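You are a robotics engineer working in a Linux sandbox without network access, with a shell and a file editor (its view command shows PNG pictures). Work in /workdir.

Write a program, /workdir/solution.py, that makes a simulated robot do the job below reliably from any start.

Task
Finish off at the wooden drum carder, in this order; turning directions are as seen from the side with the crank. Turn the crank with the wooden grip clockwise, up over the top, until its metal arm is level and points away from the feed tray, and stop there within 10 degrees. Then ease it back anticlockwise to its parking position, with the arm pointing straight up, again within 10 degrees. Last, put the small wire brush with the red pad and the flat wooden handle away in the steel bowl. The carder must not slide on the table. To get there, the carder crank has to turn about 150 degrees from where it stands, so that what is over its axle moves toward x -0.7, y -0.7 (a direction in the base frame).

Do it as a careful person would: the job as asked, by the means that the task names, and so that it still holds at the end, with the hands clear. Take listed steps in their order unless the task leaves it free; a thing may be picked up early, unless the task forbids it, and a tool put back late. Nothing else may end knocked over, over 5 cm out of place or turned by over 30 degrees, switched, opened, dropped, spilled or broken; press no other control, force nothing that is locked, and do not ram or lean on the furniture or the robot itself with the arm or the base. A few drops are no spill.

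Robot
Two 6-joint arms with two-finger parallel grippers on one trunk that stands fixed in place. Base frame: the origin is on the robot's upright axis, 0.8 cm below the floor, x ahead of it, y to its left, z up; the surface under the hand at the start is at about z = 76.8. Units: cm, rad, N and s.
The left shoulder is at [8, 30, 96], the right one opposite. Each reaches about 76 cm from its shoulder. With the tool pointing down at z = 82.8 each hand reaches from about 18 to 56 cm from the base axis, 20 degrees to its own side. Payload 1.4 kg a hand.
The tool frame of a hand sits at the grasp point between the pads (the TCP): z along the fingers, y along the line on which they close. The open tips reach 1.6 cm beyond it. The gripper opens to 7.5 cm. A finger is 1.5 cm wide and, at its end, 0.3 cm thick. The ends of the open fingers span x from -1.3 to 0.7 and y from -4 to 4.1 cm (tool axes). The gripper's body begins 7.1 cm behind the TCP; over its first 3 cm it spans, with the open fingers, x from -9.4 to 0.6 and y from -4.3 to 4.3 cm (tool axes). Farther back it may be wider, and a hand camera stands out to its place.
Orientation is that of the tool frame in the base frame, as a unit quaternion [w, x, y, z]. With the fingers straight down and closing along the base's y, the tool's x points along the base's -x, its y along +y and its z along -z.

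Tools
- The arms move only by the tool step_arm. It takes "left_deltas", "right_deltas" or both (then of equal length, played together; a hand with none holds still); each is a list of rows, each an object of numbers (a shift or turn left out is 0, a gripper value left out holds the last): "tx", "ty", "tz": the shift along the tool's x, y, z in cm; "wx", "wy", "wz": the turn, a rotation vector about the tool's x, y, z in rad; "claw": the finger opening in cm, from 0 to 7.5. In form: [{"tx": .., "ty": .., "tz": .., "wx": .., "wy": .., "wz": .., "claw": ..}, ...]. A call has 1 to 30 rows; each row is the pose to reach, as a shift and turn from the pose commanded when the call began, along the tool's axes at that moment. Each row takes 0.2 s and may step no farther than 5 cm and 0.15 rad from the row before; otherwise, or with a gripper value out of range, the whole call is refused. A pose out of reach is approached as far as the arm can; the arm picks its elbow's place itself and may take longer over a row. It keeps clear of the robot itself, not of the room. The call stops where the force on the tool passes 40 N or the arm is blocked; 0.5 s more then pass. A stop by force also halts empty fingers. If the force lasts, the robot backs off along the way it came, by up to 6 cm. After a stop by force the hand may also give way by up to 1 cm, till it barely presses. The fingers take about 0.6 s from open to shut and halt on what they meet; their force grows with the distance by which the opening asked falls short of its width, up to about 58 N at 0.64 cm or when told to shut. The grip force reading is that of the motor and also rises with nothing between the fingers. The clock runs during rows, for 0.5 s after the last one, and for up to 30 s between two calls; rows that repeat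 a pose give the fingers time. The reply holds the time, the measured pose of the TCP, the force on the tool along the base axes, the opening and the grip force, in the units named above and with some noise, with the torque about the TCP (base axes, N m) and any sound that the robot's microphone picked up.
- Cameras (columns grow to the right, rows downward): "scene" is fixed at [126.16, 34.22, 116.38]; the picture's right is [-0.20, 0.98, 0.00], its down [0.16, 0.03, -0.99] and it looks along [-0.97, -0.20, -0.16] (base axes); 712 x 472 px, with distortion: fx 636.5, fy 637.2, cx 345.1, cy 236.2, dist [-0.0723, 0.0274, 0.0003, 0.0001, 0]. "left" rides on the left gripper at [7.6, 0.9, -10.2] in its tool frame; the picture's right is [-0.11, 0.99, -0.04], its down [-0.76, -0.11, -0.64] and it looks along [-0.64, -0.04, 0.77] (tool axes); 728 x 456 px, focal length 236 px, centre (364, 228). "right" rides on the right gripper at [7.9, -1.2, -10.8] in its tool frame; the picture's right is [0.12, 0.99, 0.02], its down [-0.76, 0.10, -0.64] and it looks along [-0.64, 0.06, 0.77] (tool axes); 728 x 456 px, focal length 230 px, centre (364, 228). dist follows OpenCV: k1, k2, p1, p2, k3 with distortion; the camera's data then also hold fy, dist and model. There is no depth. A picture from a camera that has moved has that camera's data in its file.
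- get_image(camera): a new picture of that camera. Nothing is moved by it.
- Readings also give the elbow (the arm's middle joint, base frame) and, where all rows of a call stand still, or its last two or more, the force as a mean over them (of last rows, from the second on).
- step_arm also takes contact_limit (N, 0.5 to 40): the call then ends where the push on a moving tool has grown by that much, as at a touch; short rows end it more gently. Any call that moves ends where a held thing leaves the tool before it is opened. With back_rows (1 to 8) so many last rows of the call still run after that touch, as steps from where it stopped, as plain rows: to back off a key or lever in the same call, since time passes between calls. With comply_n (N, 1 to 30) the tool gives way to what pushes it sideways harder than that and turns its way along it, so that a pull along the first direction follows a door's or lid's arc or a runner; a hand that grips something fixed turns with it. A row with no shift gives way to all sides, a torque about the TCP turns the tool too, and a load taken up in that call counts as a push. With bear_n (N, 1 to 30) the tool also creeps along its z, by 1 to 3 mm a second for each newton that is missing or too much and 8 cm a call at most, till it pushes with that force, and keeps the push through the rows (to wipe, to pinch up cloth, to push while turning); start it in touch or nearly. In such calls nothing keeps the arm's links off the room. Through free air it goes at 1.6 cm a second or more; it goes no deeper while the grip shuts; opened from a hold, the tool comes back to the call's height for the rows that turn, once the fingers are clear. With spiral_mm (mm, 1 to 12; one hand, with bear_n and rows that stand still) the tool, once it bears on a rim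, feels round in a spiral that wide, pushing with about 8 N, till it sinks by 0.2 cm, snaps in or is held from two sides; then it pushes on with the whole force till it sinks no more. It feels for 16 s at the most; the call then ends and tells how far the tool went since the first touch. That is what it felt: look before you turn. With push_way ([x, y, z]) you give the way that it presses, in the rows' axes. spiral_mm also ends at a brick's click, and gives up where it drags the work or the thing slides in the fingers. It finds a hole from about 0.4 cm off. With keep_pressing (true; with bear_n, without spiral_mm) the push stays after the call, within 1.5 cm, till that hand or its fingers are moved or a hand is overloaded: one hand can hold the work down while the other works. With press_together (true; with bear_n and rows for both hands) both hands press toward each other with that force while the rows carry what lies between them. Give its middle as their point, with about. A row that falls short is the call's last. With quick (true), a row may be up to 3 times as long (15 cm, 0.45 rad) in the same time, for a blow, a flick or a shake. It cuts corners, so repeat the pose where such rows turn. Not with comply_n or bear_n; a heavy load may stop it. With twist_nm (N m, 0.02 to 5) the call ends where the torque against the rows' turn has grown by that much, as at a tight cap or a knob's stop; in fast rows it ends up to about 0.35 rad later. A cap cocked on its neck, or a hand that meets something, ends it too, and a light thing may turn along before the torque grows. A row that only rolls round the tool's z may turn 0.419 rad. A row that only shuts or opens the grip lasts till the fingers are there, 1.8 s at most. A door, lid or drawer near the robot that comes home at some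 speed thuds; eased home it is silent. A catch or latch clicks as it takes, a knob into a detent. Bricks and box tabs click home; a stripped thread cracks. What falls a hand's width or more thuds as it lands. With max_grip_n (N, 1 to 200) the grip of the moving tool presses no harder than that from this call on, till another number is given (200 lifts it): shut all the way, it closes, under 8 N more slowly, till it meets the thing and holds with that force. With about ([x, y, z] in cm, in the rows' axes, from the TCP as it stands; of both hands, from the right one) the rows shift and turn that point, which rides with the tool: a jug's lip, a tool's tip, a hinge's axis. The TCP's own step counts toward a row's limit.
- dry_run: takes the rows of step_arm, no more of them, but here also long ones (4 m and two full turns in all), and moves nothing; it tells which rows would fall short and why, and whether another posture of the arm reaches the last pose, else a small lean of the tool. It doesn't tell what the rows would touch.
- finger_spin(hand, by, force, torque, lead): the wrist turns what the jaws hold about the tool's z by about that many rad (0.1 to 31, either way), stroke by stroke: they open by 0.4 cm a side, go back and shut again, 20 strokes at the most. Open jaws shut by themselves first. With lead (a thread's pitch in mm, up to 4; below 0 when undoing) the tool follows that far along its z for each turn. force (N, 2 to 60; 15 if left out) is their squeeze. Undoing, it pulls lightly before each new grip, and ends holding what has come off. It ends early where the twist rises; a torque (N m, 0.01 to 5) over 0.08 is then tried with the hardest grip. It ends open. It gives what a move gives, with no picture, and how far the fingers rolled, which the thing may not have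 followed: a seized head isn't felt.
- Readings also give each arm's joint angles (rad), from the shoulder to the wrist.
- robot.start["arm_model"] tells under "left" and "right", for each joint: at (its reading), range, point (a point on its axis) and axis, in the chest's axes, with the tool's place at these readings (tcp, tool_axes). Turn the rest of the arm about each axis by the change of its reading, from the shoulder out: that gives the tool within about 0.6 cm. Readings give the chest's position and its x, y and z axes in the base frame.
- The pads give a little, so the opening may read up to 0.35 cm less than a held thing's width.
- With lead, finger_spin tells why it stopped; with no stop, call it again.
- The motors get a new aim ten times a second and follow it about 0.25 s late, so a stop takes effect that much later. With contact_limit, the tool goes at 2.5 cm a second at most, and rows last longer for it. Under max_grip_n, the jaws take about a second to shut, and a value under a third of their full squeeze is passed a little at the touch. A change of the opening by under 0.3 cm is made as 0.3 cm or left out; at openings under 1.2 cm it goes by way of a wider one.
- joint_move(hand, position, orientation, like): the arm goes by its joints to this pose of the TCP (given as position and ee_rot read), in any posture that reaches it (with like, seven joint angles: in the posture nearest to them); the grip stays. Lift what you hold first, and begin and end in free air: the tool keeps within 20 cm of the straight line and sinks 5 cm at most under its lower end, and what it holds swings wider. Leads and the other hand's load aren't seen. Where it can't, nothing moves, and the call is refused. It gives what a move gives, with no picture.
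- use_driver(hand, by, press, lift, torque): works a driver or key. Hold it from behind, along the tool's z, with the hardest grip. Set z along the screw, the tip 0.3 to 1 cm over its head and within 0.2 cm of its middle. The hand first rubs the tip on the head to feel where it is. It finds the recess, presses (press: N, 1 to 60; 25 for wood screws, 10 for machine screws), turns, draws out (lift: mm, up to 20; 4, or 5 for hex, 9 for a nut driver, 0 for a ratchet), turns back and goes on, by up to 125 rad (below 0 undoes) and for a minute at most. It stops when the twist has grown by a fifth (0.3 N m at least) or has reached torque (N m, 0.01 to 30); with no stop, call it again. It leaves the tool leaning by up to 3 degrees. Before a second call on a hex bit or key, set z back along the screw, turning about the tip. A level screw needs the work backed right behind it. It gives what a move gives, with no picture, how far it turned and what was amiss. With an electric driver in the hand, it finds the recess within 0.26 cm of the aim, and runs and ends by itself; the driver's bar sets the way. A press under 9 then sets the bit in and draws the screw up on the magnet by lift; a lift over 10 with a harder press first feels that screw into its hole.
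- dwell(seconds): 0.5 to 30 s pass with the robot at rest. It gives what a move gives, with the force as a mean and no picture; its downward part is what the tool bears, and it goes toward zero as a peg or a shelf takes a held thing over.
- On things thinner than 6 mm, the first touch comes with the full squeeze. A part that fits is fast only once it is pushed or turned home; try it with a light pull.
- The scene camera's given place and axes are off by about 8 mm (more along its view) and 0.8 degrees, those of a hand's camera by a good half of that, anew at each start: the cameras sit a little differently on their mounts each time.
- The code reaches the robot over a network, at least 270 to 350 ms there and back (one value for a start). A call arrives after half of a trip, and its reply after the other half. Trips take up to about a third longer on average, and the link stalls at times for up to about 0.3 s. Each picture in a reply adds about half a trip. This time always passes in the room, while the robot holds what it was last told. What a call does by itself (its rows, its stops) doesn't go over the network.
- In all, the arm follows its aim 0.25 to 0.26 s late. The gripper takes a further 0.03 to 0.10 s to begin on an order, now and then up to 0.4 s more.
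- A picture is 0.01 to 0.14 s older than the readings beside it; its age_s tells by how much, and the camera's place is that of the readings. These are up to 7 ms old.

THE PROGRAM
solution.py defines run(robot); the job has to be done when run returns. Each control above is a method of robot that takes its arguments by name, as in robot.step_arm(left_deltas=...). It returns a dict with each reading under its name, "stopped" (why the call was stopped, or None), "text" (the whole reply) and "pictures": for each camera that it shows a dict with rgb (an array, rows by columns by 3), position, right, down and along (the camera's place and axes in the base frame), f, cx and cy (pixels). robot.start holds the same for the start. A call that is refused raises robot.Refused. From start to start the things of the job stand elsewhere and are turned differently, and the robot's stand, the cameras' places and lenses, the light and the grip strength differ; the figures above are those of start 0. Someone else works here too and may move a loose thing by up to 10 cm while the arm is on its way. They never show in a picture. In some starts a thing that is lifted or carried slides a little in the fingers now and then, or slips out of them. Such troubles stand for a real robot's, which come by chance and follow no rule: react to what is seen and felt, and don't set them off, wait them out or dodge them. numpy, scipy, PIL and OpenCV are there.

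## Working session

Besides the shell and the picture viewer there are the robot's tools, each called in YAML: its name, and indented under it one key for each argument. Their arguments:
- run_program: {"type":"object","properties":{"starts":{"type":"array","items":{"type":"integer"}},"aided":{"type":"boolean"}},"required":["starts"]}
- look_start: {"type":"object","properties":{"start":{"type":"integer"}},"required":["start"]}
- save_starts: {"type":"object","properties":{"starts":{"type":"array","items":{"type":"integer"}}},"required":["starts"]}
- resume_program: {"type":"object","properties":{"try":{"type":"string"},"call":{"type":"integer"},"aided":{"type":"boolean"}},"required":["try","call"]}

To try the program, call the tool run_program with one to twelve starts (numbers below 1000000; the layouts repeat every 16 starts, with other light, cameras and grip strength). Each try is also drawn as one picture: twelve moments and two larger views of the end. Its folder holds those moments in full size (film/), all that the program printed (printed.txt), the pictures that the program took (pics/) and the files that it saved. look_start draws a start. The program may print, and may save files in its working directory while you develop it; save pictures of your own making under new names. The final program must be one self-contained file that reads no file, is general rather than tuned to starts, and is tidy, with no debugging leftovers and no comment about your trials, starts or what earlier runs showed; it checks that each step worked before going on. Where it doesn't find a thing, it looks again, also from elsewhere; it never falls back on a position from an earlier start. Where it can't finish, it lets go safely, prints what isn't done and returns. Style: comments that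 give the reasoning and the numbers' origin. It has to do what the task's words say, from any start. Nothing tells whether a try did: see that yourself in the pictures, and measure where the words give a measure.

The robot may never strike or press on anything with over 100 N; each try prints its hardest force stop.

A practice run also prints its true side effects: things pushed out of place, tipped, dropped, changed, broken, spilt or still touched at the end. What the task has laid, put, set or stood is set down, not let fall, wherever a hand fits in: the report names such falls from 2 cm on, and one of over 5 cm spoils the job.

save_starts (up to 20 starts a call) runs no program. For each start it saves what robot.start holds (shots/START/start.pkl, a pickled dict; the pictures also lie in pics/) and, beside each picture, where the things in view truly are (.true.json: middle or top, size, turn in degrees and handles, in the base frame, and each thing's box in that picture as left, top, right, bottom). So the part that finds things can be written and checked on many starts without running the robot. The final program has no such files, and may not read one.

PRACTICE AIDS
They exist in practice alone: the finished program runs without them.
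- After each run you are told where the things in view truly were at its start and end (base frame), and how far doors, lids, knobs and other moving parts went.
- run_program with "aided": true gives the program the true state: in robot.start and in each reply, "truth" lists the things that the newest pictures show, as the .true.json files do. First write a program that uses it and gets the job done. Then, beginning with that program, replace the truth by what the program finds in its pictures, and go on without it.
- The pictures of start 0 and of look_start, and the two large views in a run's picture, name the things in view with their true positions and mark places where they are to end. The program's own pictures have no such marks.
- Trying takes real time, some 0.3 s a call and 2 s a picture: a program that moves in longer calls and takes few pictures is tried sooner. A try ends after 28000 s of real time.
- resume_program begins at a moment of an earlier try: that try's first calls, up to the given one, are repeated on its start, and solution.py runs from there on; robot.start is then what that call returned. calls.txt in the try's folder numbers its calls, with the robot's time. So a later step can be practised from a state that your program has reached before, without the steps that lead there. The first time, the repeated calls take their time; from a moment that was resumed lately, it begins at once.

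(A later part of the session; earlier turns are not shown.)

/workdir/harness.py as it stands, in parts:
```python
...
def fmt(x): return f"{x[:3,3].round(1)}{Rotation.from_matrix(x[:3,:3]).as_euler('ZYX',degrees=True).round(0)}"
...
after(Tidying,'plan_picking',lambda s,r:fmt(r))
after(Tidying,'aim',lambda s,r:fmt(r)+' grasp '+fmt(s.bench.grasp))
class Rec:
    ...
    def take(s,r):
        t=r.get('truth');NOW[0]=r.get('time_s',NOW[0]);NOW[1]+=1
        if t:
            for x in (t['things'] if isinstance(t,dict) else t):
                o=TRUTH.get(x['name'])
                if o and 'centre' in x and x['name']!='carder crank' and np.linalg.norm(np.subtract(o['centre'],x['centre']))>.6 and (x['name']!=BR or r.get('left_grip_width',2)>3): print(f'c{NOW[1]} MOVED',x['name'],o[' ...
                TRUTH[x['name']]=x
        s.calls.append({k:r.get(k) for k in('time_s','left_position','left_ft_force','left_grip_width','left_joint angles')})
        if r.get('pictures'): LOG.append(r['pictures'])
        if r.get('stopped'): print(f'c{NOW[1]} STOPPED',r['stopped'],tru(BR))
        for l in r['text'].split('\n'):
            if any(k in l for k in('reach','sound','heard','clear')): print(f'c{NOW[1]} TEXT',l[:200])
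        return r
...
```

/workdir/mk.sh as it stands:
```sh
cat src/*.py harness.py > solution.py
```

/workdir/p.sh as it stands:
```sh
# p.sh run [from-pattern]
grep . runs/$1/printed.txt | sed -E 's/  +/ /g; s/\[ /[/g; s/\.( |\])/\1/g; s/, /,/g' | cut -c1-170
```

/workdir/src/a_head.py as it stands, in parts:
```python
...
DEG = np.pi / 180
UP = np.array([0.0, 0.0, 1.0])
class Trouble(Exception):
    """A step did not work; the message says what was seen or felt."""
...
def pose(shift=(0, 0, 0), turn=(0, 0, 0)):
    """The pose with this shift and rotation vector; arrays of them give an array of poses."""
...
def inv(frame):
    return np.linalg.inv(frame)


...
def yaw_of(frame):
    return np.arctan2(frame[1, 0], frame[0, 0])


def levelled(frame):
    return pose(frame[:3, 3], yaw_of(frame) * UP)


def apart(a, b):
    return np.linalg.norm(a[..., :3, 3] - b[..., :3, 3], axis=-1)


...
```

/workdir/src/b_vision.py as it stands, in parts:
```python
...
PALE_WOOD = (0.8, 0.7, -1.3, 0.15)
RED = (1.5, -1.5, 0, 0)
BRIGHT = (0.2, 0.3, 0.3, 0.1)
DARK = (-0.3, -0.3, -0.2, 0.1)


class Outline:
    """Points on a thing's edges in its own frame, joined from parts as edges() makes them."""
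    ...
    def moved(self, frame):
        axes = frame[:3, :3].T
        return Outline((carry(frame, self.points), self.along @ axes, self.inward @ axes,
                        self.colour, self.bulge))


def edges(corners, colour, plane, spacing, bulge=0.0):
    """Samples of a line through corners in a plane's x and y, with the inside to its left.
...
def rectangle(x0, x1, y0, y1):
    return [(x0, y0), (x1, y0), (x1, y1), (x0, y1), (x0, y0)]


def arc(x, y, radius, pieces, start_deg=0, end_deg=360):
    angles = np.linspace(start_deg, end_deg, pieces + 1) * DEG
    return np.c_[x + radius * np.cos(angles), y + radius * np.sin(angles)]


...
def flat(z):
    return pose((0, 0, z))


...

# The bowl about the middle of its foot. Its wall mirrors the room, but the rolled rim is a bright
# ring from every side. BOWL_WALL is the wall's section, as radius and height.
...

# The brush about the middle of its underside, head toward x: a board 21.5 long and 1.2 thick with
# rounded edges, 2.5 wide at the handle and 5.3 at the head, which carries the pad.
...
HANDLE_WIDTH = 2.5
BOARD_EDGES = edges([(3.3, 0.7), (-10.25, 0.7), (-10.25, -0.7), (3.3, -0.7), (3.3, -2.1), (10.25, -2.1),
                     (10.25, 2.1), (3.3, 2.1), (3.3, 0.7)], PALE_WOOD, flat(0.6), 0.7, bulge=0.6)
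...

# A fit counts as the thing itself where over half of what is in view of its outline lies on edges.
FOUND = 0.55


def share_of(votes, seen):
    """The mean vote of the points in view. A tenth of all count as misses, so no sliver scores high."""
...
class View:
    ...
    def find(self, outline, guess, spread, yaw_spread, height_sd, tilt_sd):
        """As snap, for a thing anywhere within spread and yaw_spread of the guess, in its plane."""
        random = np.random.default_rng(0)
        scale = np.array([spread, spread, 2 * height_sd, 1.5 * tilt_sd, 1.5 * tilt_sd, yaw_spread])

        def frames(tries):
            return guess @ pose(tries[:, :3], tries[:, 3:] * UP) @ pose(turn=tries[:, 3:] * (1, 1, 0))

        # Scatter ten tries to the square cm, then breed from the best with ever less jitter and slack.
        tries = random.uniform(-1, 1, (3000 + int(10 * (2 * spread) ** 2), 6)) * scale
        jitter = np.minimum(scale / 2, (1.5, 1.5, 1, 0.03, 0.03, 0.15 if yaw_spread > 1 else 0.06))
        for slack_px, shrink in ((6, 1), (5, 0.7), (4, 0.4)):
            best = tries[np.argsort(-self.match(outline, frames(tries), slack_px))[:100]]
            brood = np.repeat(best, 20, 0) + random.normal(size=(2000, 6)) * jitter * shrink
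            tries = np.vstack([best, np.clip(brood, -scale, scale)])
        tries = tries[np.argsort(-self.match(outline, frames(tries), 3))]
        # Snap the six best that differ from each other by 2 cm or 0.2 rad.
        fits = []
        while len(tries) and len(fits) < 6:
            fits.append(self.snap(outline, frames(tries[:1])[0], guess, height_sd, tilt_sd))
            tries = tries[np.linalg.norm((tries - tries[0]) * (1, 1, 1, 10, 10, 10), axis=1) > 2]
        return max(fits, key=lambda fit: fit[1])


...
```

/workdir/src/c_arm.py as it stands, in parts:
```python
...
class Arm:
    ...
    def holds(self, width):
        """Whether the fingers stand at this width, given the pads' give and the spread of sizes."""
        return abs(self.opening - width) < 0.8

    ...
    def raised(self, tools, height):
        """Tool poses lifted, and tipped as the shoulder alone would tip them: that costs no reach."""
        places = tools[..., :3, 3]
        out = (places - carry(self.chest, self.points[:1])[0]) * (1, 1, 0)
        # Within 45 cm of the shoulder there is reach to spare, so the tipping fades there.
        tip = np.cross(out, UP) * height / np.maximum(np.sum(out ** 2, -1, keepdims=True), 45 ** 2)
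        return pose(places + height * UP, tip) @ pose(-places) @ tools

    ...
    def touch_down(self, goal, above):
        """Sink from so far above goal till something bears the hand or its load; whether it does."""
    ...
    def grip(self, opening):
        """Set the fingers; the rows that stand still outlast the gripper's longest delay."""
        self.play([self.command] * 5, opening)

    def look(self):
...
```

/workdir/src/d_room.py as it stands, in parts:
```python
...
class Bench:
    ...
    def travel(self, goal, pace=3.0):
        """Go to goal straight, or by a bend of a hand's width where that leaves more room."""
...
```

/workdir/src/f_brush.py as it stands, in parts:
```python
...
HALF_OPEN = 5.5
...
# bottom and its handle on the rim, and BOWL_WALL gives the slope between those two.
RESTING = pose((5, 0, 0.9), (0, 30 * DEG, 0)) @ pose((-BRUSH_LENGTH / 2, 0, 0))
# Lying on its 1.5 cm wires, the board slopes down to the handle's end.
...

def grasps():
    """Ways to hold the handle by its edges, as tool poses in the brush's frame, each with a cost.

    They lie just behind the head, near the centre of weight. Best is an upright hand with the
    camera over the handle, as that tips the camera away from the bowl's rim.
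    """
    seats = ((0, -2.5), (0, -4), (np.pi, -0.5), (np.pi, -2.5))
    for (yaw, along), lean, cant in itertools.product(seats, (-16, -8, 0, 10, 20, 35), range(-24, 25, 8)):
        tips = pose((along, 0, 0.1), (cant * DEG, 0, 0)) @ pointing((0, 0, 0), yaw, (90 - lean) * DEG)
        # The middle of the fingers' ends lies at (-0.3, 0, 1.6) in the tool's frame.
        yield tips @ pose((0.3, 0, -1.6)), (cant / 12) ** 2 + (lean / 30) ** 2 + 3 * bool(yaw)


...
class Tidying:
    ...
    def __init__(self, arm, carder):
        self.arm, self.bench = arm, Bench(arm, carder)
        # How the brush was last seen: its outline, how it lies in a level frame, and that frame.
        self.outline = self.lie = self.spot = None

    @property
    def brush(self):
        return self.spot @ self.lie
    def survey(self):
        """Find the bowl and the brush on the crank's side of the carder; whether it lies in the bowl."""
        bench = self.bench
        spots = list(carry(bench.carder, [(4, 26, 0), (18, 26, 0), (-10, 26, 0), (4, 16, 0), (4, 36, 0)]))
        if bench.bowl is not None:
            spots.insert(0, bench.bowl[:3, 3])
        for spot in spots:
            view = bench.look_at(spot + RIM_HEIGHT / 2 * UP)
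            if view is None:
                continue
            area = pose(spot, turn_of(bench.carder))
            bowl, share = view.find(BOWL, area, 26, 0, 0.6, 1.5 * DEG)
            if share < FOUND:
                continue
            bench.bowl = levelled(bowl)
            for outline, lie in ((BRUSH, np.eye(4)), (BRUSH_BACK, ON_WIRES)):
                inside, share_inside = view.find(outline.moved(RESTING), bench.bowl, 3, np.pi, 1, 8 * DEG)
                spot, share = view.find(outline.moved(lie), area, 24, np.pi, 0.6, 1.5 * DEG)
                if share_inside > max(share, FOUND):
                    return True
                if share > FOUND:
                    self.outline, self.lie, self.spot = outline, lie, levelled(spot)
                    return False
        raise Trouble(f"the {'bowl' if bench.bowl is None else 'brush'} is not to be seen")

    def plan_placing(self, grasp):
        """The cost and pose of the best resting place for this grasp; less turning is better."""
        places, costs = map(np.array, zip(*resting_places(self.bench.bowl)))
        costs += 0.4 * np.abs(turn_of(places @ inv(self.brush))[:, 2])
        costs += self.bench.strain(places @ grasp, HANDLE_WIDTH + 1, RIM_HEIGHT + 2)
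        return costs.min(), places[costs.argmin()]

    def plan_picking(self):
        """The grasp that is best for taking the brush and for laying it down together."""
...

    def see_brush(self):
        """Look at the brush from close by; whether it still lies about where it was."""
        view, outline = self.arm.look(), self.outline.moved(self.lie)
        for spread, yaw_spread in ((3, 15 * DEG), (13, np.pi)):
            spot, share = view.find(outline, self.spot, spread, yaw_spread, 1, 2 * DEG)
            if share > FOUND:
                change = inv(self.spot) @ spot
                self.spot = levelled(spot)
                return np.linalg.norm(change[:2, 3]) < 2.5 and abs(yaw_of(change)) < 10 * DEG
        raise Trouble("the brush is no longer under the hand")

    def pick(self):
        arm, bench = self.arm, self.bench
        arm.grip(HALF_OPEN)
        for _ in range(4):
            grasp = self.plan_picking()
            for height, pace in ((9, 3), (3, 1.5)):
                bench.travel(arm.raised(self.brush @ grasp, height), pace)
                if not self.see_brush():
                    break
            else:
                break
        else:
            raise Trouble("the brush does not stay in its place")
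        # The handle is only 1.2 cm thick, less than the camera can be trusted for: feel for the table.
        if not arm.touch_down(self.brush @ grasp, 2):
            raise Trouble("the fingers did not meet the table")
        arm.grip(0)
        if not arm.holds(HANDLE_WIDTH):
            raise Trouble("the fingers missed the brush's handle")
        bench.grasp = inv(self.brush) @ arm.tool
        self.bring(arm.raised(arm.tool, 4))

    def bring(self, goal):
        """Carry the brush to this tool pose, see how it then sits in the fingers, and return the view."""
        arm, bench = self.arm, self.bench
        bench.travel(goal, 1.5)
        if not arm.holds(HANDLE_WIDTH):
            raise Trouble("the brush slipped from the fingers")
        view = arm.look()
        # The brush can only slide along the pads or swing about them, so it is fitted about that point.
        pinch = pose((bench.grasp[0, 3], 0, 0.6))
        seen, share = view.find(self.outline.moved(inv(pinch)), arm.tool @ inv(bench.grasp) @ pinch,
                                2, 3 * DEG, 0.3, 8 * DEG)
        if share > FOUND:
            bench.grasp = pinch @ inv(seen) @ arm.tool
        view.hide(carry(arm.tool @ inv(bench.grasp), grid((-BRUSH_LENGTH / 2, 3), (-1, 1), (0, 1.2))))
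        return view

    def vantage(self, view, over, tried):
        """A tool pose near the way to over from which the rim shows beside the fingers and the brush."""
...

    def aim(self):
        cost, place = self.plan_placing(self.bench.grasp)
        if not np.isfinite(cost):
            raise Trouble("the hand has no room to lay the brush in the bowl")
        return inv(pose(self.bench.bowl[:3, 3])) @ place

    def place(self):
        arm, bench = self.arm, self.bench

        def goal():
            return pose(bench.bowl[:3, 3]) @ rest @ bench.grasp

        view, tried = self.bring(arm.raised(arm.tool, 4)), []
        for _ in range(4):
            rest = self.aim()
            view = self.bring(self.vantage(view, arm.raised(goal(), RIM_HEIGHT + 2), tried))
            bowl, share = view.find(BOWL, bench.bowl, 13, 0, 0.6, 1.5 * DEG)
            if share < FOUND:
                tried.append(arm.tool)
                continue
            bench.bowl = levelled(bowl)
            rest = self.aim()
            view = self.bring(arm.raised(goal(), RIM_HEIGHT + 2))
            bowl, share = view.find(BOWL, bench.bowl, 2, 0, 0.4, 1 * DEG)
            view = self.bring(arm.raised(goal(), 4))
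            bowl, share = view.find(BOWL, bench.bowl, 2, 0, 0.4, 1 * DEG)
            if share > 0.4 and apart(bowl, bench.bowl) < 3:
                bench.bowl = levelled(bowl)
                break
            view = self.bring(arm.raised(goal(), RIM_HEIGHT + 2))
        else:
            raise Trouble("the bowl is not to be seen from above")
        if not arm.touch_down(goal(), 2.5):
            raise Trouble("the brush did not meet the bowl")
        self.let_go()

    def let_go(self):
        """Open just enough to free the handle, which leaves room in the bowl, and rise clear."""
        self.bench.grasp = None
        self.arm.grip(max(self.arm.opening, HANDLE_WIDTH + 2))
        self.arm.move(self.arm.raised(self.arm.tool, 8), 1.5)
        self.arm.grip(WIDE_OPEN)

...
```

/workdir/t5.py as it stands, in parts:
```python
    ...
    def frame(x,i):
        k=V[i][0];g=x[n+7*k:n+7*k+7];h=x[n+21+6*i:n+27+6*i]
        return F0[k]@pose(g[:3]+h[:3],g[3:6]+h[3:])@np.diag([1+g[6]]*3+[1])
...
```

```bash
cd /workdir && cat > ed.py <<'E'
def sub(f,*pairs):
    s=open(f).read()
    for a,b in zip(pairs[::2],pairs[1::2]):
        if isinstance(a,tuple):
            i=s.index(a[0]);j=s.index(a[1],i);s=s[:i]+b+s[j:]
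        else:
            assert s.count(a)==1,(s.count(a),a);s=s.replace(a,b)
    open(f,'w').write(s)
E
python3 - <<'E'
from ed import sub
sub('src/b_vision.py',
"""BRIGHT = (0.2, 0.3, 0.3, 0.1)
DARK = (-0.3, -0.3, -0.2, 0.1)
""","""STEEL = (-2, 2.05, 0, 0.3)
""",
("# The bowl about the middle","# The brush about the"),'''# The bowl about the middle of its foot; BOWL_WALL is its section, as radius and height. It mirrors
# the room, so it may be lighter or darker than the brown table, but it is always less red.
BOWL_WALL = np.array([(0, 0.2), (4.4, 0.2), (6.2, 1.1), (7.7, 2.8), (8.7, 5.3), (9.2, 9.3), (9.8, 9.4)])
RIM_RADIUS, RIM_HEIGHT = BOWL_WALL[-1]
BOWL = Outline(edges(arc(0, 0, RIM_RADIUS, 90), STEEL, flat(RIM_HEIGHT), 2))

''',
("BOARD_EDGES = ","\n\n# -----"),'''BOARD = [edges(corners, PALE_WOOD, flat(0.6), spacing, bulge=0.6) for corners, spacing in (
    ([(-10.15, -0.65), (3.3, -0.65), (3.3, -2.05), (10.15, -2.05), (10.15, 2.05), (3.3, 2.05), (3.3, 0.65),
      (-10.15, 0.65)], 0.7),
    ([(-10.15, 0.65), (-10.15, -0.65)], 0.2))]  # only the short end tells the length, so it counts more
BRUSH = Outline(*BOARD, edges(rectangle(3.2, 10.45, -2.3, 2.3), RED, flat(1.4), 0.6))
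BRUSH_BACK = Outline(*BOARD)
''',
"""        # Scatter ten tries to the square cm, then breed from the best with ever less jitter and slack.
        tries = random.uniform(-1, 1, (3000 + int(10 * (2 * spread) ** 2), 6)) * scale
""","""        # Scatter ten tries to the square cm and a crowd within 2 cm of the guess, then breed from
        # the best with ever less jitter and slack.
        tries = random.uniform(-1, 1, (3000 + int(10 * (2 * spread) ** 2), 6)) * scale
        tries[:1000] *= 2 / spread
""")
sub('src/f_brush.py',
"pose((5, 0, 0.9), (0, 30 * DEG, 0))","pose((6, 0, 1.5), (0, 29 * DEG, 0))",
("    def see_brush(self):","    def bring("),'''    def see_brush(self):
        """Look at the brush from close by; whether it still lies about where it was."""
        spot, share = self.arm.look().find(self.outline.moved(self.lie), self.spot, STRAY, np.pi, 0.5, 2 * DEG)
        change = inv(self.spot) @ spot
        stays = np.linalg.norm(change[:2, 3]) < SAME_PLACE and abs(yaw_of(change)) < 10 * DEG
        if share < (CONFIRMED if stays else FOUND):
            raise Trouble("the brush is no longer under the hand")
        self.spot = levelled(spot)
        return stays

    def hover(self):
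        """Bring the open fingers just over the handle, anew if it moves, and return the grasp."""
        for _ in range(4):
            grasp = self.plan_picking()
            self.bench.travel(self.arm.raised(self.brush @ grasp, 10))
            if self.see_brush():
                self.bench.travel(self.arm.raised(self.brush @ grasp, 4.5), 1.5)
                if self.see_brush():
                    return grasp
        raise Trouble("the brush does not stay in its place")

    def pick(self):
        arm = self.arm
        arm.grip(HALF_OPEN)
        grasp = self.hover()
        # The handle is only 1.2 cm thick, less than the camera can be trusted for: feel for the table.
        if not arm.touch_down(self.brush @ grasp, 2.6):
            raise Trouble("the fingers did not meet the table")
        self.spot = pose((arm.tool - self.brush @ grasp)[:3, 3] * UP) @ self.spot
        arm.grip(0)
        if not arm.holds(HANDLE_WIDTH):
            raise Trouble("the fingers missed the brush's handle")
        self.bench.grasp = inv(self.brush) @ arm.tool
        self.bring(arm.raised(arm.tool, 4))

''',
("    def aim(self):","    def let_go("),'''    def aim(self):
        """Choose how the brush is to lie in the bowl."""
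        cost, place = self.plan_placing(self.bench.grasp)
        if not np.isfinite(cost):
            raise Trouble("the hand has no room to lay the brush in the bowl")
        self.rest = inv(self.bench.bowl) @ place

    def over_bowl(self, height):
        return self.arm.raised(self.bench.bowl @ self.rest @ self.bench.grasp, height)

    def see_bowl(self, view):
        """How far the bowl is from where it was last seen, or None if this view does not show it."""
        bowl, share = view.find(BOWL, self.bench.bowl, STRAY, 0, 0.5, 1.5 * DEG)
        shift = apart(bowl, self.bench.bowl)
        if share < (CONFIRMED if shift < SAME_PLACE else FOUND):
            return None
        self.bench.bowl = pose(bowl[:3, 3])
        return shift

    def place(self):
        arm = self.arm
        view, tried = self.bring(arm.raised(arm.tool, 4)), []
        for _ in range(4):
            self.aim()
            view = self.bring(self.vantage(view, self.over_bowl(RIM_HEIGHT + 1), tried))
            if self.see_bowl(view) is None:
                tried.append(arm.tool)
                continue
            self.aim()
            # Over the rim the fingers may hide the whole bowl; lower down it shows on both sides of them.
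            shift = self.see_bowl(self.bring(self.over_bowl(RIM_HEIGHT + 1)))
            if shift is None or shift < SAME_PLACE:
                shift = self.see_bowl(self.bring(self.over_bowl(4)))
                if shift is not None and shift < SAME_PLACE:
                    break
                self.bring(arm.raised(arm.tool, RIM_HEIGHT - 3))
        else:
            raise Trouble("the bowl is not to be seen from above")
        if not arm.touch_down(self.over_bowl(0), 2.5):
            raise Trouble("the brush did not meet the bowl")
        self.let_go()

''',
"            bench.bowl = levelled(bowl)\n            for","            bench.bowl = pose(bowl[:3, 3])\n            for",
"""        self.outline = self.lie = self.spot = None
""","""        self.outline = self.lie = self.spot = None
        # How it is to lie in the bowl's frame.
        self.rest = None
""",
"""

def grasps():""","""# Someone may move a thing by 10 cm; two sightings of one place differ by less than 2.5 cm.
SAME_PLACE = 2.5
STRAY = 10 + SAME_PLACE


def grasps():""")
sub('src/b_vision.py',"""# A fit counts as the thing itself where over half of what is in view of its outline lies on edges.
FOUND = 0.55
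""","""# A fit counts as the thing itself where over half of what is in view of its outline lies on edges.
# Right where the thing is expected a chance match is unlikely, so there less will do.
FOUND = 0.55
CONFIRMED = 0.35
""")
sub('harness.py',"fmt(r)+' grasp '","fmt(s.rest)+' grasp '","x['name']!='carder crank'","'crank' not in x['name'] and 'fleece' not in x['name']")
E
sh mk.sh
```

```text
(no output)
```

run_program:
  starts: [5,6,9,10,11,12]
  aided: true

```text
start 5: the program ran to its end; ended at 317 s after 173 calls; force stops 0; side effects: none; picture: runs/007_start5/film.png
truly, at the start (base frame, cm): carder crank middle [56.5, -21.4, 90.6], turned to -100.0 degrees (shut 0.0, open 360.0); wire flick brush middle [33.1, -9.3, 77.1], turned -137.0 degrees; steel mixing bowl middle [51.8, 5.2, 80.5], turned -154.0 degrees; wooden crank grip middle [56.9, -13.8, 93.5], turned to -0.0 degrees (shut 0.0, open 360.0); white packing brush middle [39.9, -47.7, 78.5], turned -49.0 degrees; carding drum middle [63.8, -33.6, 89.3], turned to -100.0 degrees (shut 0.0, open 360.0); idler pulley middle [65.2, -50.4, 89.3], turned to 95.9 degrees (shut 0.0, open 360.0); drum carder middle [75.1, -25.5, 87.5], turned -141.0 degrees; small carding roller middle [78.3, -27.0, 90.3], turned to 26.8 degrees (shut 0.0, open 360.0)
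truly, at the end (base frame, cm): carder crank middle [54.7, -22.9, 91.9], turned to -37.6 degrees (shut 0.0, open 360.0); wire flick brush middle [55.3, 8.8, 83.6], turned -138.0 degrees; steel mixing bowl middle [52.0, 5.4, 80.5], turned -152.0 degrees; doffer pin middle [27.7, -61.5, 76.6], turned -32.0 degrees; white packing brush middle [39.9, -47.7, 78.5], turned -49.0 degrees; flat screwdriver middle [9.9, -62.3, 77.3], turned -107.0 degrees; wooden crank grip middle [50.9, -18.7, 97.8], turned to -64.3 degrees (shut 0.0, open 360.0); carding drum middle [63.7, -33.6, 89.4], turned to -37.6 degrees (shut 0.0, open 360.0)
truly, parts that move: carder crank turns from 0 (shut) to 360 (open) degrees: -100 at the start, -100.3 to 49.3 on the way, -37.6 at the end; wooden crank grip turns from 0 (shut) to 360 (open) degrees: -0 at the start, -150 to -0 on the way, -64.3 at the end; carding drum turns from 0 (shut) to 360 (open) degrees: -100 at the start, -100.3 to 49.3 on the way, -37.6 at the end; idler pulley turns from 0 (shut) to 360 (open) degrees: 95.9 at the start, -47.3 to 96.2 on the way, 36.1 at the end; small carding roller turns from 0 (shut) to 360 (open) degrees: 26.8 at the start, -13.2 to 26.9 on the way, 10.1 at the end

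start 6: the program ran to its end; ended at 145 s after 82 calls; force stops 0; side effects: none; picture: runs/007_start6/film.png
truly, at the start (base frame, cm): carder crank middle [62.9, -10.4, 90.6], turned to -100.0 degrees (shut 0.0, open 360.0); wire flick brush middle [39.7, 0.9, 77.1], turned -133.0 degrees; steel mixing bowl middle [56.3, 17.3, 80.5], turned -150.0 degrees; white packing brush middle [47.2, -37.9, 78.6], turned -85.0 degrees; doffer pin middle [28.3, -43.4, 76.6], turned -73.0 degrees; carding drum middle [70.6, -22.4, 89.3], turned to -100.0 degrees (shut 0.0, open 360.0); idler pulley middle [72.5, -39.1, 89.3], turned to 95.9 degrees (shut 0.0, open 360.0); wooden crank grip middle [63.1, -2.8, 93.5], turned to -0.0 degrees (shut 0.0, open 360.0); flat screwdriver middle [11.7, -52.7, 77.3], turned -38.0 degrees
truly, at the end (base frame, cm): carder crank middle [61.1, -12.0, 91.9], turned to -36.2 degrees (shut 0.0, open 360.0); wire flick brush middle [58.5, 21.3, 83.5], turned -120.0 degrees; steel mixing bowl middle [56.3, 17.3, 80.5], turned -150.0 degrees; doffer pin middle [28.3, -43.4, 76.6], turned -73.0 degrees; flat screwdriver middle [11.7, -52.7, 77.3], turned -38.0 degrees; white packing brush middle [47.2, -37.9, 78.6], turned -85.0 degrees; wooden crank grip middle [57.1, -8.0, 97.8], turned to -65.4 degrees (shut 0.0, open 360.0); kitchen scale tare button middle [28.6, -83.2, 77.7], slid to -0.0 (shut 0.0, open 0.2)
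truly, parts that move: carder crank turns from 0 (shut) to 360 (open) degrees: -100 at the start, -100 to 48.9 on the way, -36.2 at the end; carding drum turns from 0 (shut) to 360 (open) degrees: -100 at the start, -100 to 48.9 on the way, -36.2 at the end; idler pulley turns from 0 (shut) to 360 (open) degrees: 95.9 at the start, -46.9 to 95.9 on the way, 34.7 at the end; wooden crank grip turns from 0 (shut) to 360 (open) degrees: -0 at the start, -148.8 to -0 on the way, -65.4 at the end; kitchen scale tare button slides from 0 (shut) to 2 (open) mm: -0 at the start, -0 to -0 on the way, -0 at the end; small carding roller turns from 0 (shut) to 360 (open) degrees: 26.8 at the start, -13.1 to 26.8 on the way, 9.7 at the end

start 9: the program ran to its end; ended at 150 s after 83 calls; force stops 0; side effects: none; picture: runs/007_start9/film.png
truly, at the start (base frame, cm): carder crank middle [63.9, -8.7, 91.5], turned to -100.0 degrees (shut 0.0, open 360.0); wire flick brush middle [39.4, -0.2, 78.0], turned -121.0 degrees; steel mixing bowl middle [54.8, 16.5, 81.4], turned -121.0 degrees; doffer pin middle [34.5, -45.0, 77.5], turned -32.0 degrees; white packing brush middle [52.0, -36.5, 79.5], turned -38.0 degrees; carding drum middle [73.0, -19.6, 90.2], turned to -100.0 degrees (shut 0.0, open 360.0); wooden crank grip middle [63.0, -1.1, 94.4], turned to -0.0 degrees (shut 0.0, open 360.0)
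truly, at the end (base frame, cm): carder crank middle [62.3, -10.5, 92.8], turned to -36.7 degrees (shut 0.0, open 360.0); wire flick brush middle [57.0, 20.7, 84.5], turned -118.0 degrees; steel mixing bowl middle [54.8, 16.5, 81.4], turned -121.0 degrees; doffer pin middle [34.5, -45.0, 77.5], turned -32.0 degrees; flat screwdriver middle [19.7, -57.2, 78.3], turned -17.0 degrees; wooden crank grip middle [57.8, -7.0, 98.7], turned to -65.6 degrees (shut 0.0, open 360.0); white packing brush middle [52.0, -36.5, 79.5], turned -38.0 degrees
truly, parts that move: carder crank turns from 0 (shut) to 360 (open) degrees: -100 at the start, -100 to 50.8 on the way, -36.7 at the end; carding drum turns from 0 (shut) to 360 (open) degrees: -100 at the start, -100 to 50.8 on the way, -36.7 at the end; wooden crank grip turns from 0 (shut) to 360 (open) degrees: -0 at the start, -151.5 to -0 on the way, -65.6 at the end; small carding roller turns from 0 (shut) to 360 (open) degrees: 26.8 at the start, -13.6 to 26.8 on the way, 9.8 at the end

start 10: the program ran to its end; ended at 150 s after 78 calls; force stops 0; side effects: none; picture: runs/007_start10/film.png
truly, at the start (base frame, cm): carder crank middle [60.7, -13.1, 90.6], turned to -100.0 degrees (shut 0.0, open 360.0); wire flick brush middle [35.8, -4.8, 77.2], turned -128.0 degrees; steel mixing bowl middle [51.2, 11.8, 80.5], turned -148.0 degrees; white packing brush middle [50.9, -42.4, 78.6], turned -19.0 degrees; doffer pin middle [41.1, -57.4, 76.8], turned -1.0 degrees; carding drum middle [70.1, -23.8, 89.3], turned to -100.0 degrees (shut 0.0, open 360.0); wooden crank grip middle [59.7, -5.5, 93.6], turned to -0.0 degrees (shut 0.0, open 360.0); idler pulley middle [74.6, -40.0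, 89.4], turned to 95.9 degrees (shut 0.0, open 360.0); drum carder middle [79.8, -13.8, 87.6], turned -130.0 degrees
truly, at the end (base frame, cm): carder crank middle [59.2, -14.9, 91.9], turned to -37.2 degrees (shut 0.0, open 360.0); wire flick brush middle [53.7, 15.6, 83.6], turned -123.0 degrees; steel mixing bowl middle [51.2, 11.8, 80.5], turned -148.0 degrees; doffer pin middle [41.1, -57.4, 76.8], turned -1.0 degrees; wooden crank grip middle [54.7, -11.4, 97.8], turned to -64.6 degrees (shut 0.0, open 360.0); flat screwdriver middle [16.8, -73.4, 77.3], turned -80.0 degrees; white packing brush middle [50.9, -42.4, 78.6], turned -19.0 degrees
truly, parts that move: carder crank turns from 0 (shut) to 360 (open) degrees: -100 at the start, -100 to 49.3 on the way, -37.2 at the end; carding drum turns from 0 (shut) to 360 (open) degrees: -100 at the start, -100 to 49.3 on the way, -37.2 at the end; wooden crank grip turns from 0 (shut) to 360 (open) degrees: -0 at the start, -149.7 to -0 on the way, -64.6 at the end; idler pulley turns from 0 (shut) to 360 (open) degrees: 95.9 at the start, -47.3 to 95.9 on the way, 35.7 at the end; small carding roller turns from 0 (shut) to 360 (open) degrees: 26.8 at the start, -13.2 to 26.8 on the way, 10 at the end

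start 11: the program ran to its end; ended at 167 s after 90 calls; force stops 0; side effects: weighing bowl was pushed out of place; picture: runs/007_start11/film.png
truly, at the start (base frame, cm): carder crank middle [64.7, 2.0, 90.0], turned to -100.0 degrees (shut 0.0, open 360.0); wire flick brush middle [39.8, 9.1, 76.6], turned -125.0 degrees; steel mixing bowl middle [53.6, 27.5, 79.9], turned -138.0 degrees; doffer pin middle [40.9, -33.1, 76.1], turned -43.0 degrees; white packing brush middle [55.3, -26.9, 78.0], turned -37.0 degrees; wooden crank grip middle [63.5, 9.6, 93.0], turned to -0.0 degrees (shut 0.0, open 360.0); flat screwdriver middle [23.8, -58.8, 76.8], turned -10.0 degrees; carding drum middle [74.4, -8.4, 88.7], turned to -100.0 degrees (shut 0.0, open 360.0)
truly, at the end (base frame, cm): carder crank middle [63.3, 0.1, 91.3], turned to -36.7 degrees (shut 0.0, open 360.0); wire flick brush middle [56.6, 44.9, 83.0], turned -90.0 degrees; steel mixing bowl middle [56.7, 40.3, 79.9], turned -93.0 degrees; flat screwdriver middle [23.8, -58.8, 76.8], turned -10.0 degrees; doffer pin middle [40.9, -33.1, 76.1], turned -43.0 degrees; wooden crank grip middle [58.6, 3.4, 97.2], turned to -65.5 degrees (shut 0.0, open 360.0); sponge middle [8.5, -77.6, 90.6]; white packing brush middle [55.3, -26.9, 78.0], turned -37.0 degrees
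truly, parts that move: carder crank turns from 0 (shut) to 360 (open) degrees: -100 at the start, -100 to 50.5 on the way, -36.7 at the end; wooden crank grip turns from 0 (shut) to 360 (open) degrees: -0 at the start, -151 to -0 on the way, -65.5 at the end; carding drum turns from 0 (shut) to 360 (open) degrees: -100 at the start, -100 to 50.5 on the way, -36.7 at the end; small carding roller turns from 0 (shut) to 360 (open) degrees: 26.8 at the start, -13.6 to 26.8 on the way, 9.8 at the end

start 12: the program ran to its end; ended at 209 s after 120 calls; force stops 0; side effects: none; picture: runs/007_start12/film.png
truly, at the start (base frame, cm): carder crank middle [62.7, -12.8, 90.7], turned to -100.0 degrees (shut 0.0, open 360.0); wire flick brush middle [37.4, -1.8, 77.3], turned -129.0 degrees; steel mixing bowl middle [55.7, 14.3, 80.6], turned -132.0 degrees; doffer pin middle [29.0, -54.5, 76.8], turned -111.0 degrees; white packing brush middle [49.4, -41.2, 78.7], turned -63.0 degrees; carding drum middle [70.9, -24.4, 89.4], turned to -100.0 degrees (shut 0.0, open 360.0); wooden crank grip middle [62.5, -5.2, 93.7], turned to -0.0 degrees (shut 0.0, open 360.0); idler pulley middle [73.6, -41.1, 89.4], turned to 95.9 degrees (shut 0.0, open 360.0); flat screwdriver middle [13.3, -57.5, 77.5], turned -53.0 degrees; drum carder middle [81.6, -15.5, 87.7], turned -136.0 degrees; belt tension pulley middle [83.5, -31.6, 80.6], turned to 142.4 degrees (shut 0.0, open 360.0)
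truly, at the end (base frame, cm): carder crank middle [61.1, -14.4, 92.0], turned to -38.0 degrees (shut 0.0, open 360.0); wire flick brush middle [58.0, 18.4, 83.8], turned -119.0 degrees; steel mixing bowl middle [55.6, 14.2, 80.6], turned -130.0 degrees; doffer pin middle [29.0, -54.5, 76.8], turned -111.0 degrees; flat screwdriver middle [13.3, -57.5, 77.5], turned -53.0 degrees; wooden crank grip middle [57.0, -10.4, 97.9], turned to -64.5 degrees (shut 0.0, open 360.0); white packing brush middle [49.4, -41.2, 78.7], turned -63.0 degrees
truly, parts that move: carder crank turns from 0 (shut) to 360 (open) degrees: -100 at the start, -100.6 to 50.7 on the way, -38 at the end; carding drum turns from 0 (shut) to 360 (open) degrees: -100 at the start, -100.6 to 50.7 on the way, -38 at the end; wooden crank grip turns from 0 (shut) to 360 (open) degrees: -0 at the start, -151.7 to -0 on the way, -64.5 at the end; idler pulley turns from 0 (shut) to 360 (open) degrees: 95.9 at the start, -48.6 to 96.5 on the way, 36.4 at the end; belt tension pulley turns from 0 (shut) to 360 (open) degrees: 142.4 at the start, -72.2 to 143.3 on the way, 54.1 at the end; small carding roller turns from 0 (shut) to 360 (open) degrees: 26.8 at the start, -13.6 to 27 on the way, 10.2 at the end
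```

```bash
cd /workdir && sh p.sh 007_start11 | grep -E 'MOVED|STOP|TEXT|Back' ; sh p.sh 007_start11 | sed -n '/parking/,$p'; for s in 5 12; do echo; sh p.sh 007_start$s | sed -n '/parking/,$p' | grep -E 'MOVED|STOP|TEXT|Back|touch|grip 0|bring' | cut -c1-130; done
```

```text
c65 MOVED steel mixing bowl [53.6,27.5,79.9] [54.7,29.2,79.9]
c66 MOVED steel mixing bowl [54.7,29.2,79.9] [56.0,33.7,80.0]
c68 MOVED steel mixing bowl [56.0,33.8,79.9] [56.7,35.4,79.9]
c69 MOVED steel mixing bowl [56.7,35.4,79.9] [56.7,38.8,79.9]
c71 MOVED steel mixing bowl [56.7,38.8,79.9] [56.8,40.8,79.9]
c84 MOVED wire flick brush [57.3,44.0,83.9] [56.6,44.9,83.0]
Done: parking the crank.
c43 #9 bowl survey s26 q=0.91 vis=1.00 [55.8 27.4 78.7][82 -0 -0] TRUE [53.6,27.5,79.9] -138.0 0
c43 #10 brush survey s3 q=0.24 vis=1.00 [52.9 25.5 81.9][-29 31 -3] TRUE [39.8,9.1,76.6] -125.0 0
c43 #11 brush survey s24 q=0.85 vis=1.00 [41.7 9.4 76.1][-125 0 1] TRUE [39.8,9.1,76.6] -125.0 0
c44 grip 5.5 -> 5.45 TRUE [39.8,9.1,76.6] -125.0 0
c44 plan_picking [-4.1 0 1.7][180 -8 180]
c46 #12 brush see_brush s12.5 q=0.81 vis=0.87 [41.3 8.9 75.6][-125 0 0] TRUE [39.8,9.1,76.6] -125.0 0
c48 #13 brush see_brush s12.5 q=0.79 vis=0.89 [41.1 9 75.5][-125 -1 -0] TRUE [39.8,9.1,76.6] -125.0 0
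c56 touch_down True [0.19 -0.31 1 ] TRUE [39.8,9.1,76.6] -125.0 0 TRUE [53.6,27.5,79.9] -138.0 0
c57 grip 0 -> 2.33 TRUE [40.0,8.9,76.6] -126.0 0
c59 #14 brush bring s2 q=0.57 vis=0.18 [41.3 8.9 80.4][-126 -7 5] TRUE [40.0,8.8,80.1] -126.0 4
c61 #15 brush bring s2 q=0.61 vis=0.18 [41.3 9.1 84.1][-127 -9 9] TRUE [39.9,9.0,83.6] -126.0 8
c61 aim [0.9 3.3 6.7][-105 29 0] grasp [-3.7 0.1 2 ][-180 -18 -180]
c64 #16 brush bring s2 q=0.60 vis=0.20 [38.8 18 91.9][-98 30 13] TRUE [37.6,17.7,91.4] -96.0 42
c64 #17 bowl see_bowl s12.5 q=0.78 vis=1.00 [55.7 28.3 78.5][93 -1 -0] TRUE [53.6,27.5,79.9] -138.0 0
c64 aim [0.9 3.3 6.7][-105 29 0] grasp [-3.6 0.2 2 ][180 -19 -179]
c65 MOVED steel mixing bowl [53.6,27.5,79.9] [54.7,29.2,79.9]
c66 MOVED steel mixing bowl [54.7,29.2,79.9] [56.0,33.7,80.0]
c67 #18 brush bring s2 q=0.60 vis=0.18 [56.8 30.5 92.3][-98 29 13] TRUE [55.6,30.0,91.8] -98.0 40
c67 #19 bowl see_bowl s12.5 q=0.81 vis=0.53 [57.5 34.8 79.2][42 -0 -0] TRUE [56.0,33.8,79.9] -121.0 0
c67 aim [0 3.2 7 ][-90 29 10] grasp [-3.6 0.2 2.1][179 -20 -180]
c68 MOVED steel mixing bowl [56.0,33.8,79.9] [56.7,35.4,79.9]
c69 MOVED steel mixing bowl [56.7,35.4,79.9] [56.7,38.8,79.9]
c70 #20 brush bring s2 q=0.60 vis=0.19 [58.2 36.6 92.9][-85 28 23] TRUE [57.0,36.0,92.5] -82.0 43
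c70 #21 bowl see_bowl s12.5 q=0.80 vis=0.45 [58.2 39.8 79.2][2 -0 -0] TRUE [56.7,38.8,79.9] -105.0 0
c70 aim [0 3.2 7 ][-90 29 10] grasp [-3.5 0.2 2.2][179 -21 -180]
c71 MOVED steel mixing bowl [56.7,38.8,79.9] [56.8,40.8,79.9]
c72 #22 brush bring s2 q=0.62 vis=0.18 [58.6 42.3 92.9][-84 31 22] TRUE [57.6,41.6,92.6] -82.0 43
c72 #23 bowl see_bowl s12.5 q=0.73 vis=0.27 [58.2 42 79.2][-6 -0 -0] TRUE [56.8,40.8,79.9] -101.0 0
c75 #24 brush bring s2 q=0.60 vis=0.20 [58.1 44.4 86.8][-87 34 15] TRUE [57.0,43.6,87.0] -86.0 39
c75 #25 bowl see_bowl s12.5 q=0.78 vis=0.42 [58.1 41.7 79 ][61 0 -0] TRUE [56.8,40.8,79.9] -101.0 0
c83 touch_down True [0.48 0.46 1.21] TRUE [57.3,44.0,83.9] -88.0 34 TRUE [56.8,40.2,80.1] -93.0 3
c84 MOVED wire flick brush [57.3,44.0,83.9] [56.6,44.9,83.0]
c84 grip 4.5 -> 4.52 TRUE [56.6,44.9,83.0] -90.0 36
c86 grip 7.5 -> 7.5 TRUE [56.6,44.9,83.0] -90.0 36
c88 #26 bowl survey s26 q=0.36 vis=1.00 [88.8 42.4 78.4][172 -1 0] TRUE [56.7,40.3,79.9] -93.0 0
c90 #27 bowl survey s26 q=0.60 vis=0.71 [58.3 40.3 79.1][75 2 -0] TRUE [56.7,40.3,79.9] -93.0 0
c90 #28 brush survey s3 q=0.88 vis=0.82 [58.3 44.6 82.3][-91 36 2] TRUE [56.6,44.9,83.0] -90.0 36
c90 #29 brush survey s24 q=0.34 vis=0.82 [82 15.3 76.4][38 0 -1] TRUE [56.6,44.9,83.0] -90.0 36
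Done: putting the brush in the bowl.
END [166.2,90] TRUE [56.6,44.9,83.0] -90.0 36 TRUE [56.7,40.3,79.9] -93.0 0

c55 touch_down True [0.18 -0.3 1.34] TRUE [33.1,-9.3,77.1] -137.0 0 TRUE [51.8,5.2,80.5] -154.0 0
c56 grip 0 -> 2.32 TRUE [33.4,-9.7,77.2] -137.0 1
c58 #14 brush bring s2 q=0.65 vis=0.23 [32.8 -10.2 80.6][-138 -10 4] TRUE [33.2,-9.5,80.4] -137.0 3
c60 #15 brush bring s2 q=0.64 vis=0.23 [32.7 -9.8 83.6][-139 -13 8] TRUE [33.0,-9.1,83.4] -137.0 6
c63 #16 brush bring s2 q=0.67 vis=0.23 [37 -3.7 92.7][-130 31 11] TRUE [37.2,-3.4,92.4] -126.0 45
Backing off: the hand has no room to lay the brush in the bowl.
c71 touch_down True [-0.14 -0.06 2.21] TRUE [32.6,-10.0,79.3] -137.0 12 TRUE [51.8,5.2,80.5] -154.0 0
c72 MOVED wire flick brush [32.6,-10.0,79.3] [32.9,-9.7,77.1]
c89 touch_down True [-0.08 0.08 1.33] TRUE [32.9,-9.7,77.1] -137.0 0 TRUE [51.8,5.2,80.5] -154.0 0
c90 grip 0 -> 2.34 TRUE [33.0,-9.8,77.1] -137.0 0
c91 STOPPED stopped in row 4 (left hand): the held thing left the tool; the commanded pose is now the measured one TRUE [32.8,-9.3
Backing off: the left arm was stopped (stopped in row 4 (left hand): the held thing left the tool; the commanded pose is now the m
c108 touch_down True [0.14 -0.54 1.52] TRUE [32.8,-9.3,77.1] -139.0 0 TRUE [51.8,5.2,80.5] -154.0 0
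c109 grip 0 -> 2.34 TRUE [33.3,-10.0,77.1] -138.0 0
c111 #28 brush bring s2 q=0.37 vis=0.32 [32.6 -10.1 80.5][-139 -1 4] TRUE [33.6,-9.5,77.1] -138.0 0
c112 STOPPED stopped in row 1 (left hand): the held thing left the tool; the commanded pose is now the measured one TRUE [33.6,-9.
Backing off: the left arm was stopped (stopped in row 1 (left hand): the held thing left the tool; the commanded pose is now the m
c129 touch_down True [-0.03 -0.24 1.43] TRUE [33.6,-9.5,77.1] -138.0 0 TRUE [51.8,5.2,80.5] -154.0 0
c130 grip 0 -> 2.32 TRUE [33.9,-9.9,77.2] -137.0 1
c131 STOPPED stopped in row 4 (left hand): the held thing left the tool; the commanded pose is now the measured one TRUE [34.0,-9.
Backing off: the left arm was stopped (stopped in row 4 (left hand): the held thing left the tool; the commanded pose is now the m
c148 touch_down True [-0.03 -0.15 1.41] TRUE [34.0,-9.5,77.1] -137.0 0 TRUE [51.8,5.2,80.5] -154.0 0
c149 grip 0 -> 2.34 TRUE [34.2,-9.9,77.2] -137.0 1
c151 #39 brush bring s2 q=0.46 vis=0.21 [33.6 -9.9 80.7][-139 -8 5] TRUE [34.0,-9.4,80.1] -137.0 2
c153 #40 brush bring s2 q=0.45 vis=0.23 [33.6 -10 82.7][-138 9 7] TRUE [33.9,-9.1,83.3] -137.0 6
c156 #41 brush bring s2 q=0.41 vis=0.21 [40.8 -6.3 91.7][-129 41 12] TRUE [40.8,-5.9,92.1] -128.0 33
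c159 #43 brush bring s2 q=0.41 vis=0.23 [55 6.6 91.2][-129 42 11] TRUE [54.7,6.8,91.7] -130.0 33
c161 #45 brush bring s2 q=0.48 vis=0.22 [54.9 7.2 85.5][-134 39 3] TRUE [54.7,7.4,86.2] -133.0 30
c168 touch_down True [0.35 0.34 1.81] TRUE [54.9,7.9,84.2] -134.0 29 TRUE [51.9,5.4,80.5] -152.0 0
c169 MOVED wire flick brush [54.9,7.9,84.2] [55.3,8.8,83.6]

c47 MOVED wire flick brush [37.4,-1.8,77.3] [32.8,1.8,77.3]
c63 touch_down True [0.18 -0.38 -0.22] TRUE [31.9,2.4,77.3] -127.0 0 TRUE [55.7,14.3,80.6] -132.0 0
c64 grip 0 -> 2.33 TRUE [32.3,2.1,77.3] -128.0 0
c66 #16 brush bring s2 q=0.67 vis=0.29 [33 2.7 81.1][-127 -1 3] TRUE [32.3,2.2,80.8] -128.0 3
c67 STOPPED stopped in row 3 (left hand): the held thing left the tool; the commanded pose is now the measured one TRUE [33.3,2.5,
Backing off: the left arm was stopped (stopped in row 3 (left hand): the held thing left the tool; the commanded pose is now the m
c91 touch_down True [0.49 -0.34 -0.26] TRUE [33.3,2.5,77.3] -125.0 0 TRUE [55.7,14.3,80.6] -132.0 0
c92 grip 0 -> 2.31 TRUE [33.9,2.0,77.3] -125.0 0
c94 #27 brush bring s2 q=0.65 vis=0.27 [34.5 2.8 81.3][-125 -1 4] TRUE [33.8,2.2,80.8] -125.0 4
c96 #28 brush bring s2 q=0.66 vis=0.28 [34.5 3 84.8][-125 -1 8] TRUE [33.7,2.4,84.4] -125.0 7
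c98 #29 brush bring s2 q=0.66 vis=0.29 [39.8 17 92.6][-113 34 12] TRUE [39.3,16.1,91.8] -114.0 36
c101 #31 brush bring s2 q=0.65 vis=0.29 [58.1 17.4 94.6][-113 36 13] TRUE [57.6,16.4,93.8] -114.0 38
c103 #33 brush bring s2 q=0.61 vis=0.27 [57.8 17.5 88.8][-118 31 6] TRUE [57.2,16.4,88.2] -118.0 31
c113 touch_down True [0.47 0.92 0.38] TRUE [57.7,17.8,84.0] -120.0 32 TRUE [55.6,14.2,80.6] -130.0 0
c114 MOVED wire flick brush [57.7,17.8,84.0] [58.0,18.4,83.8]
```

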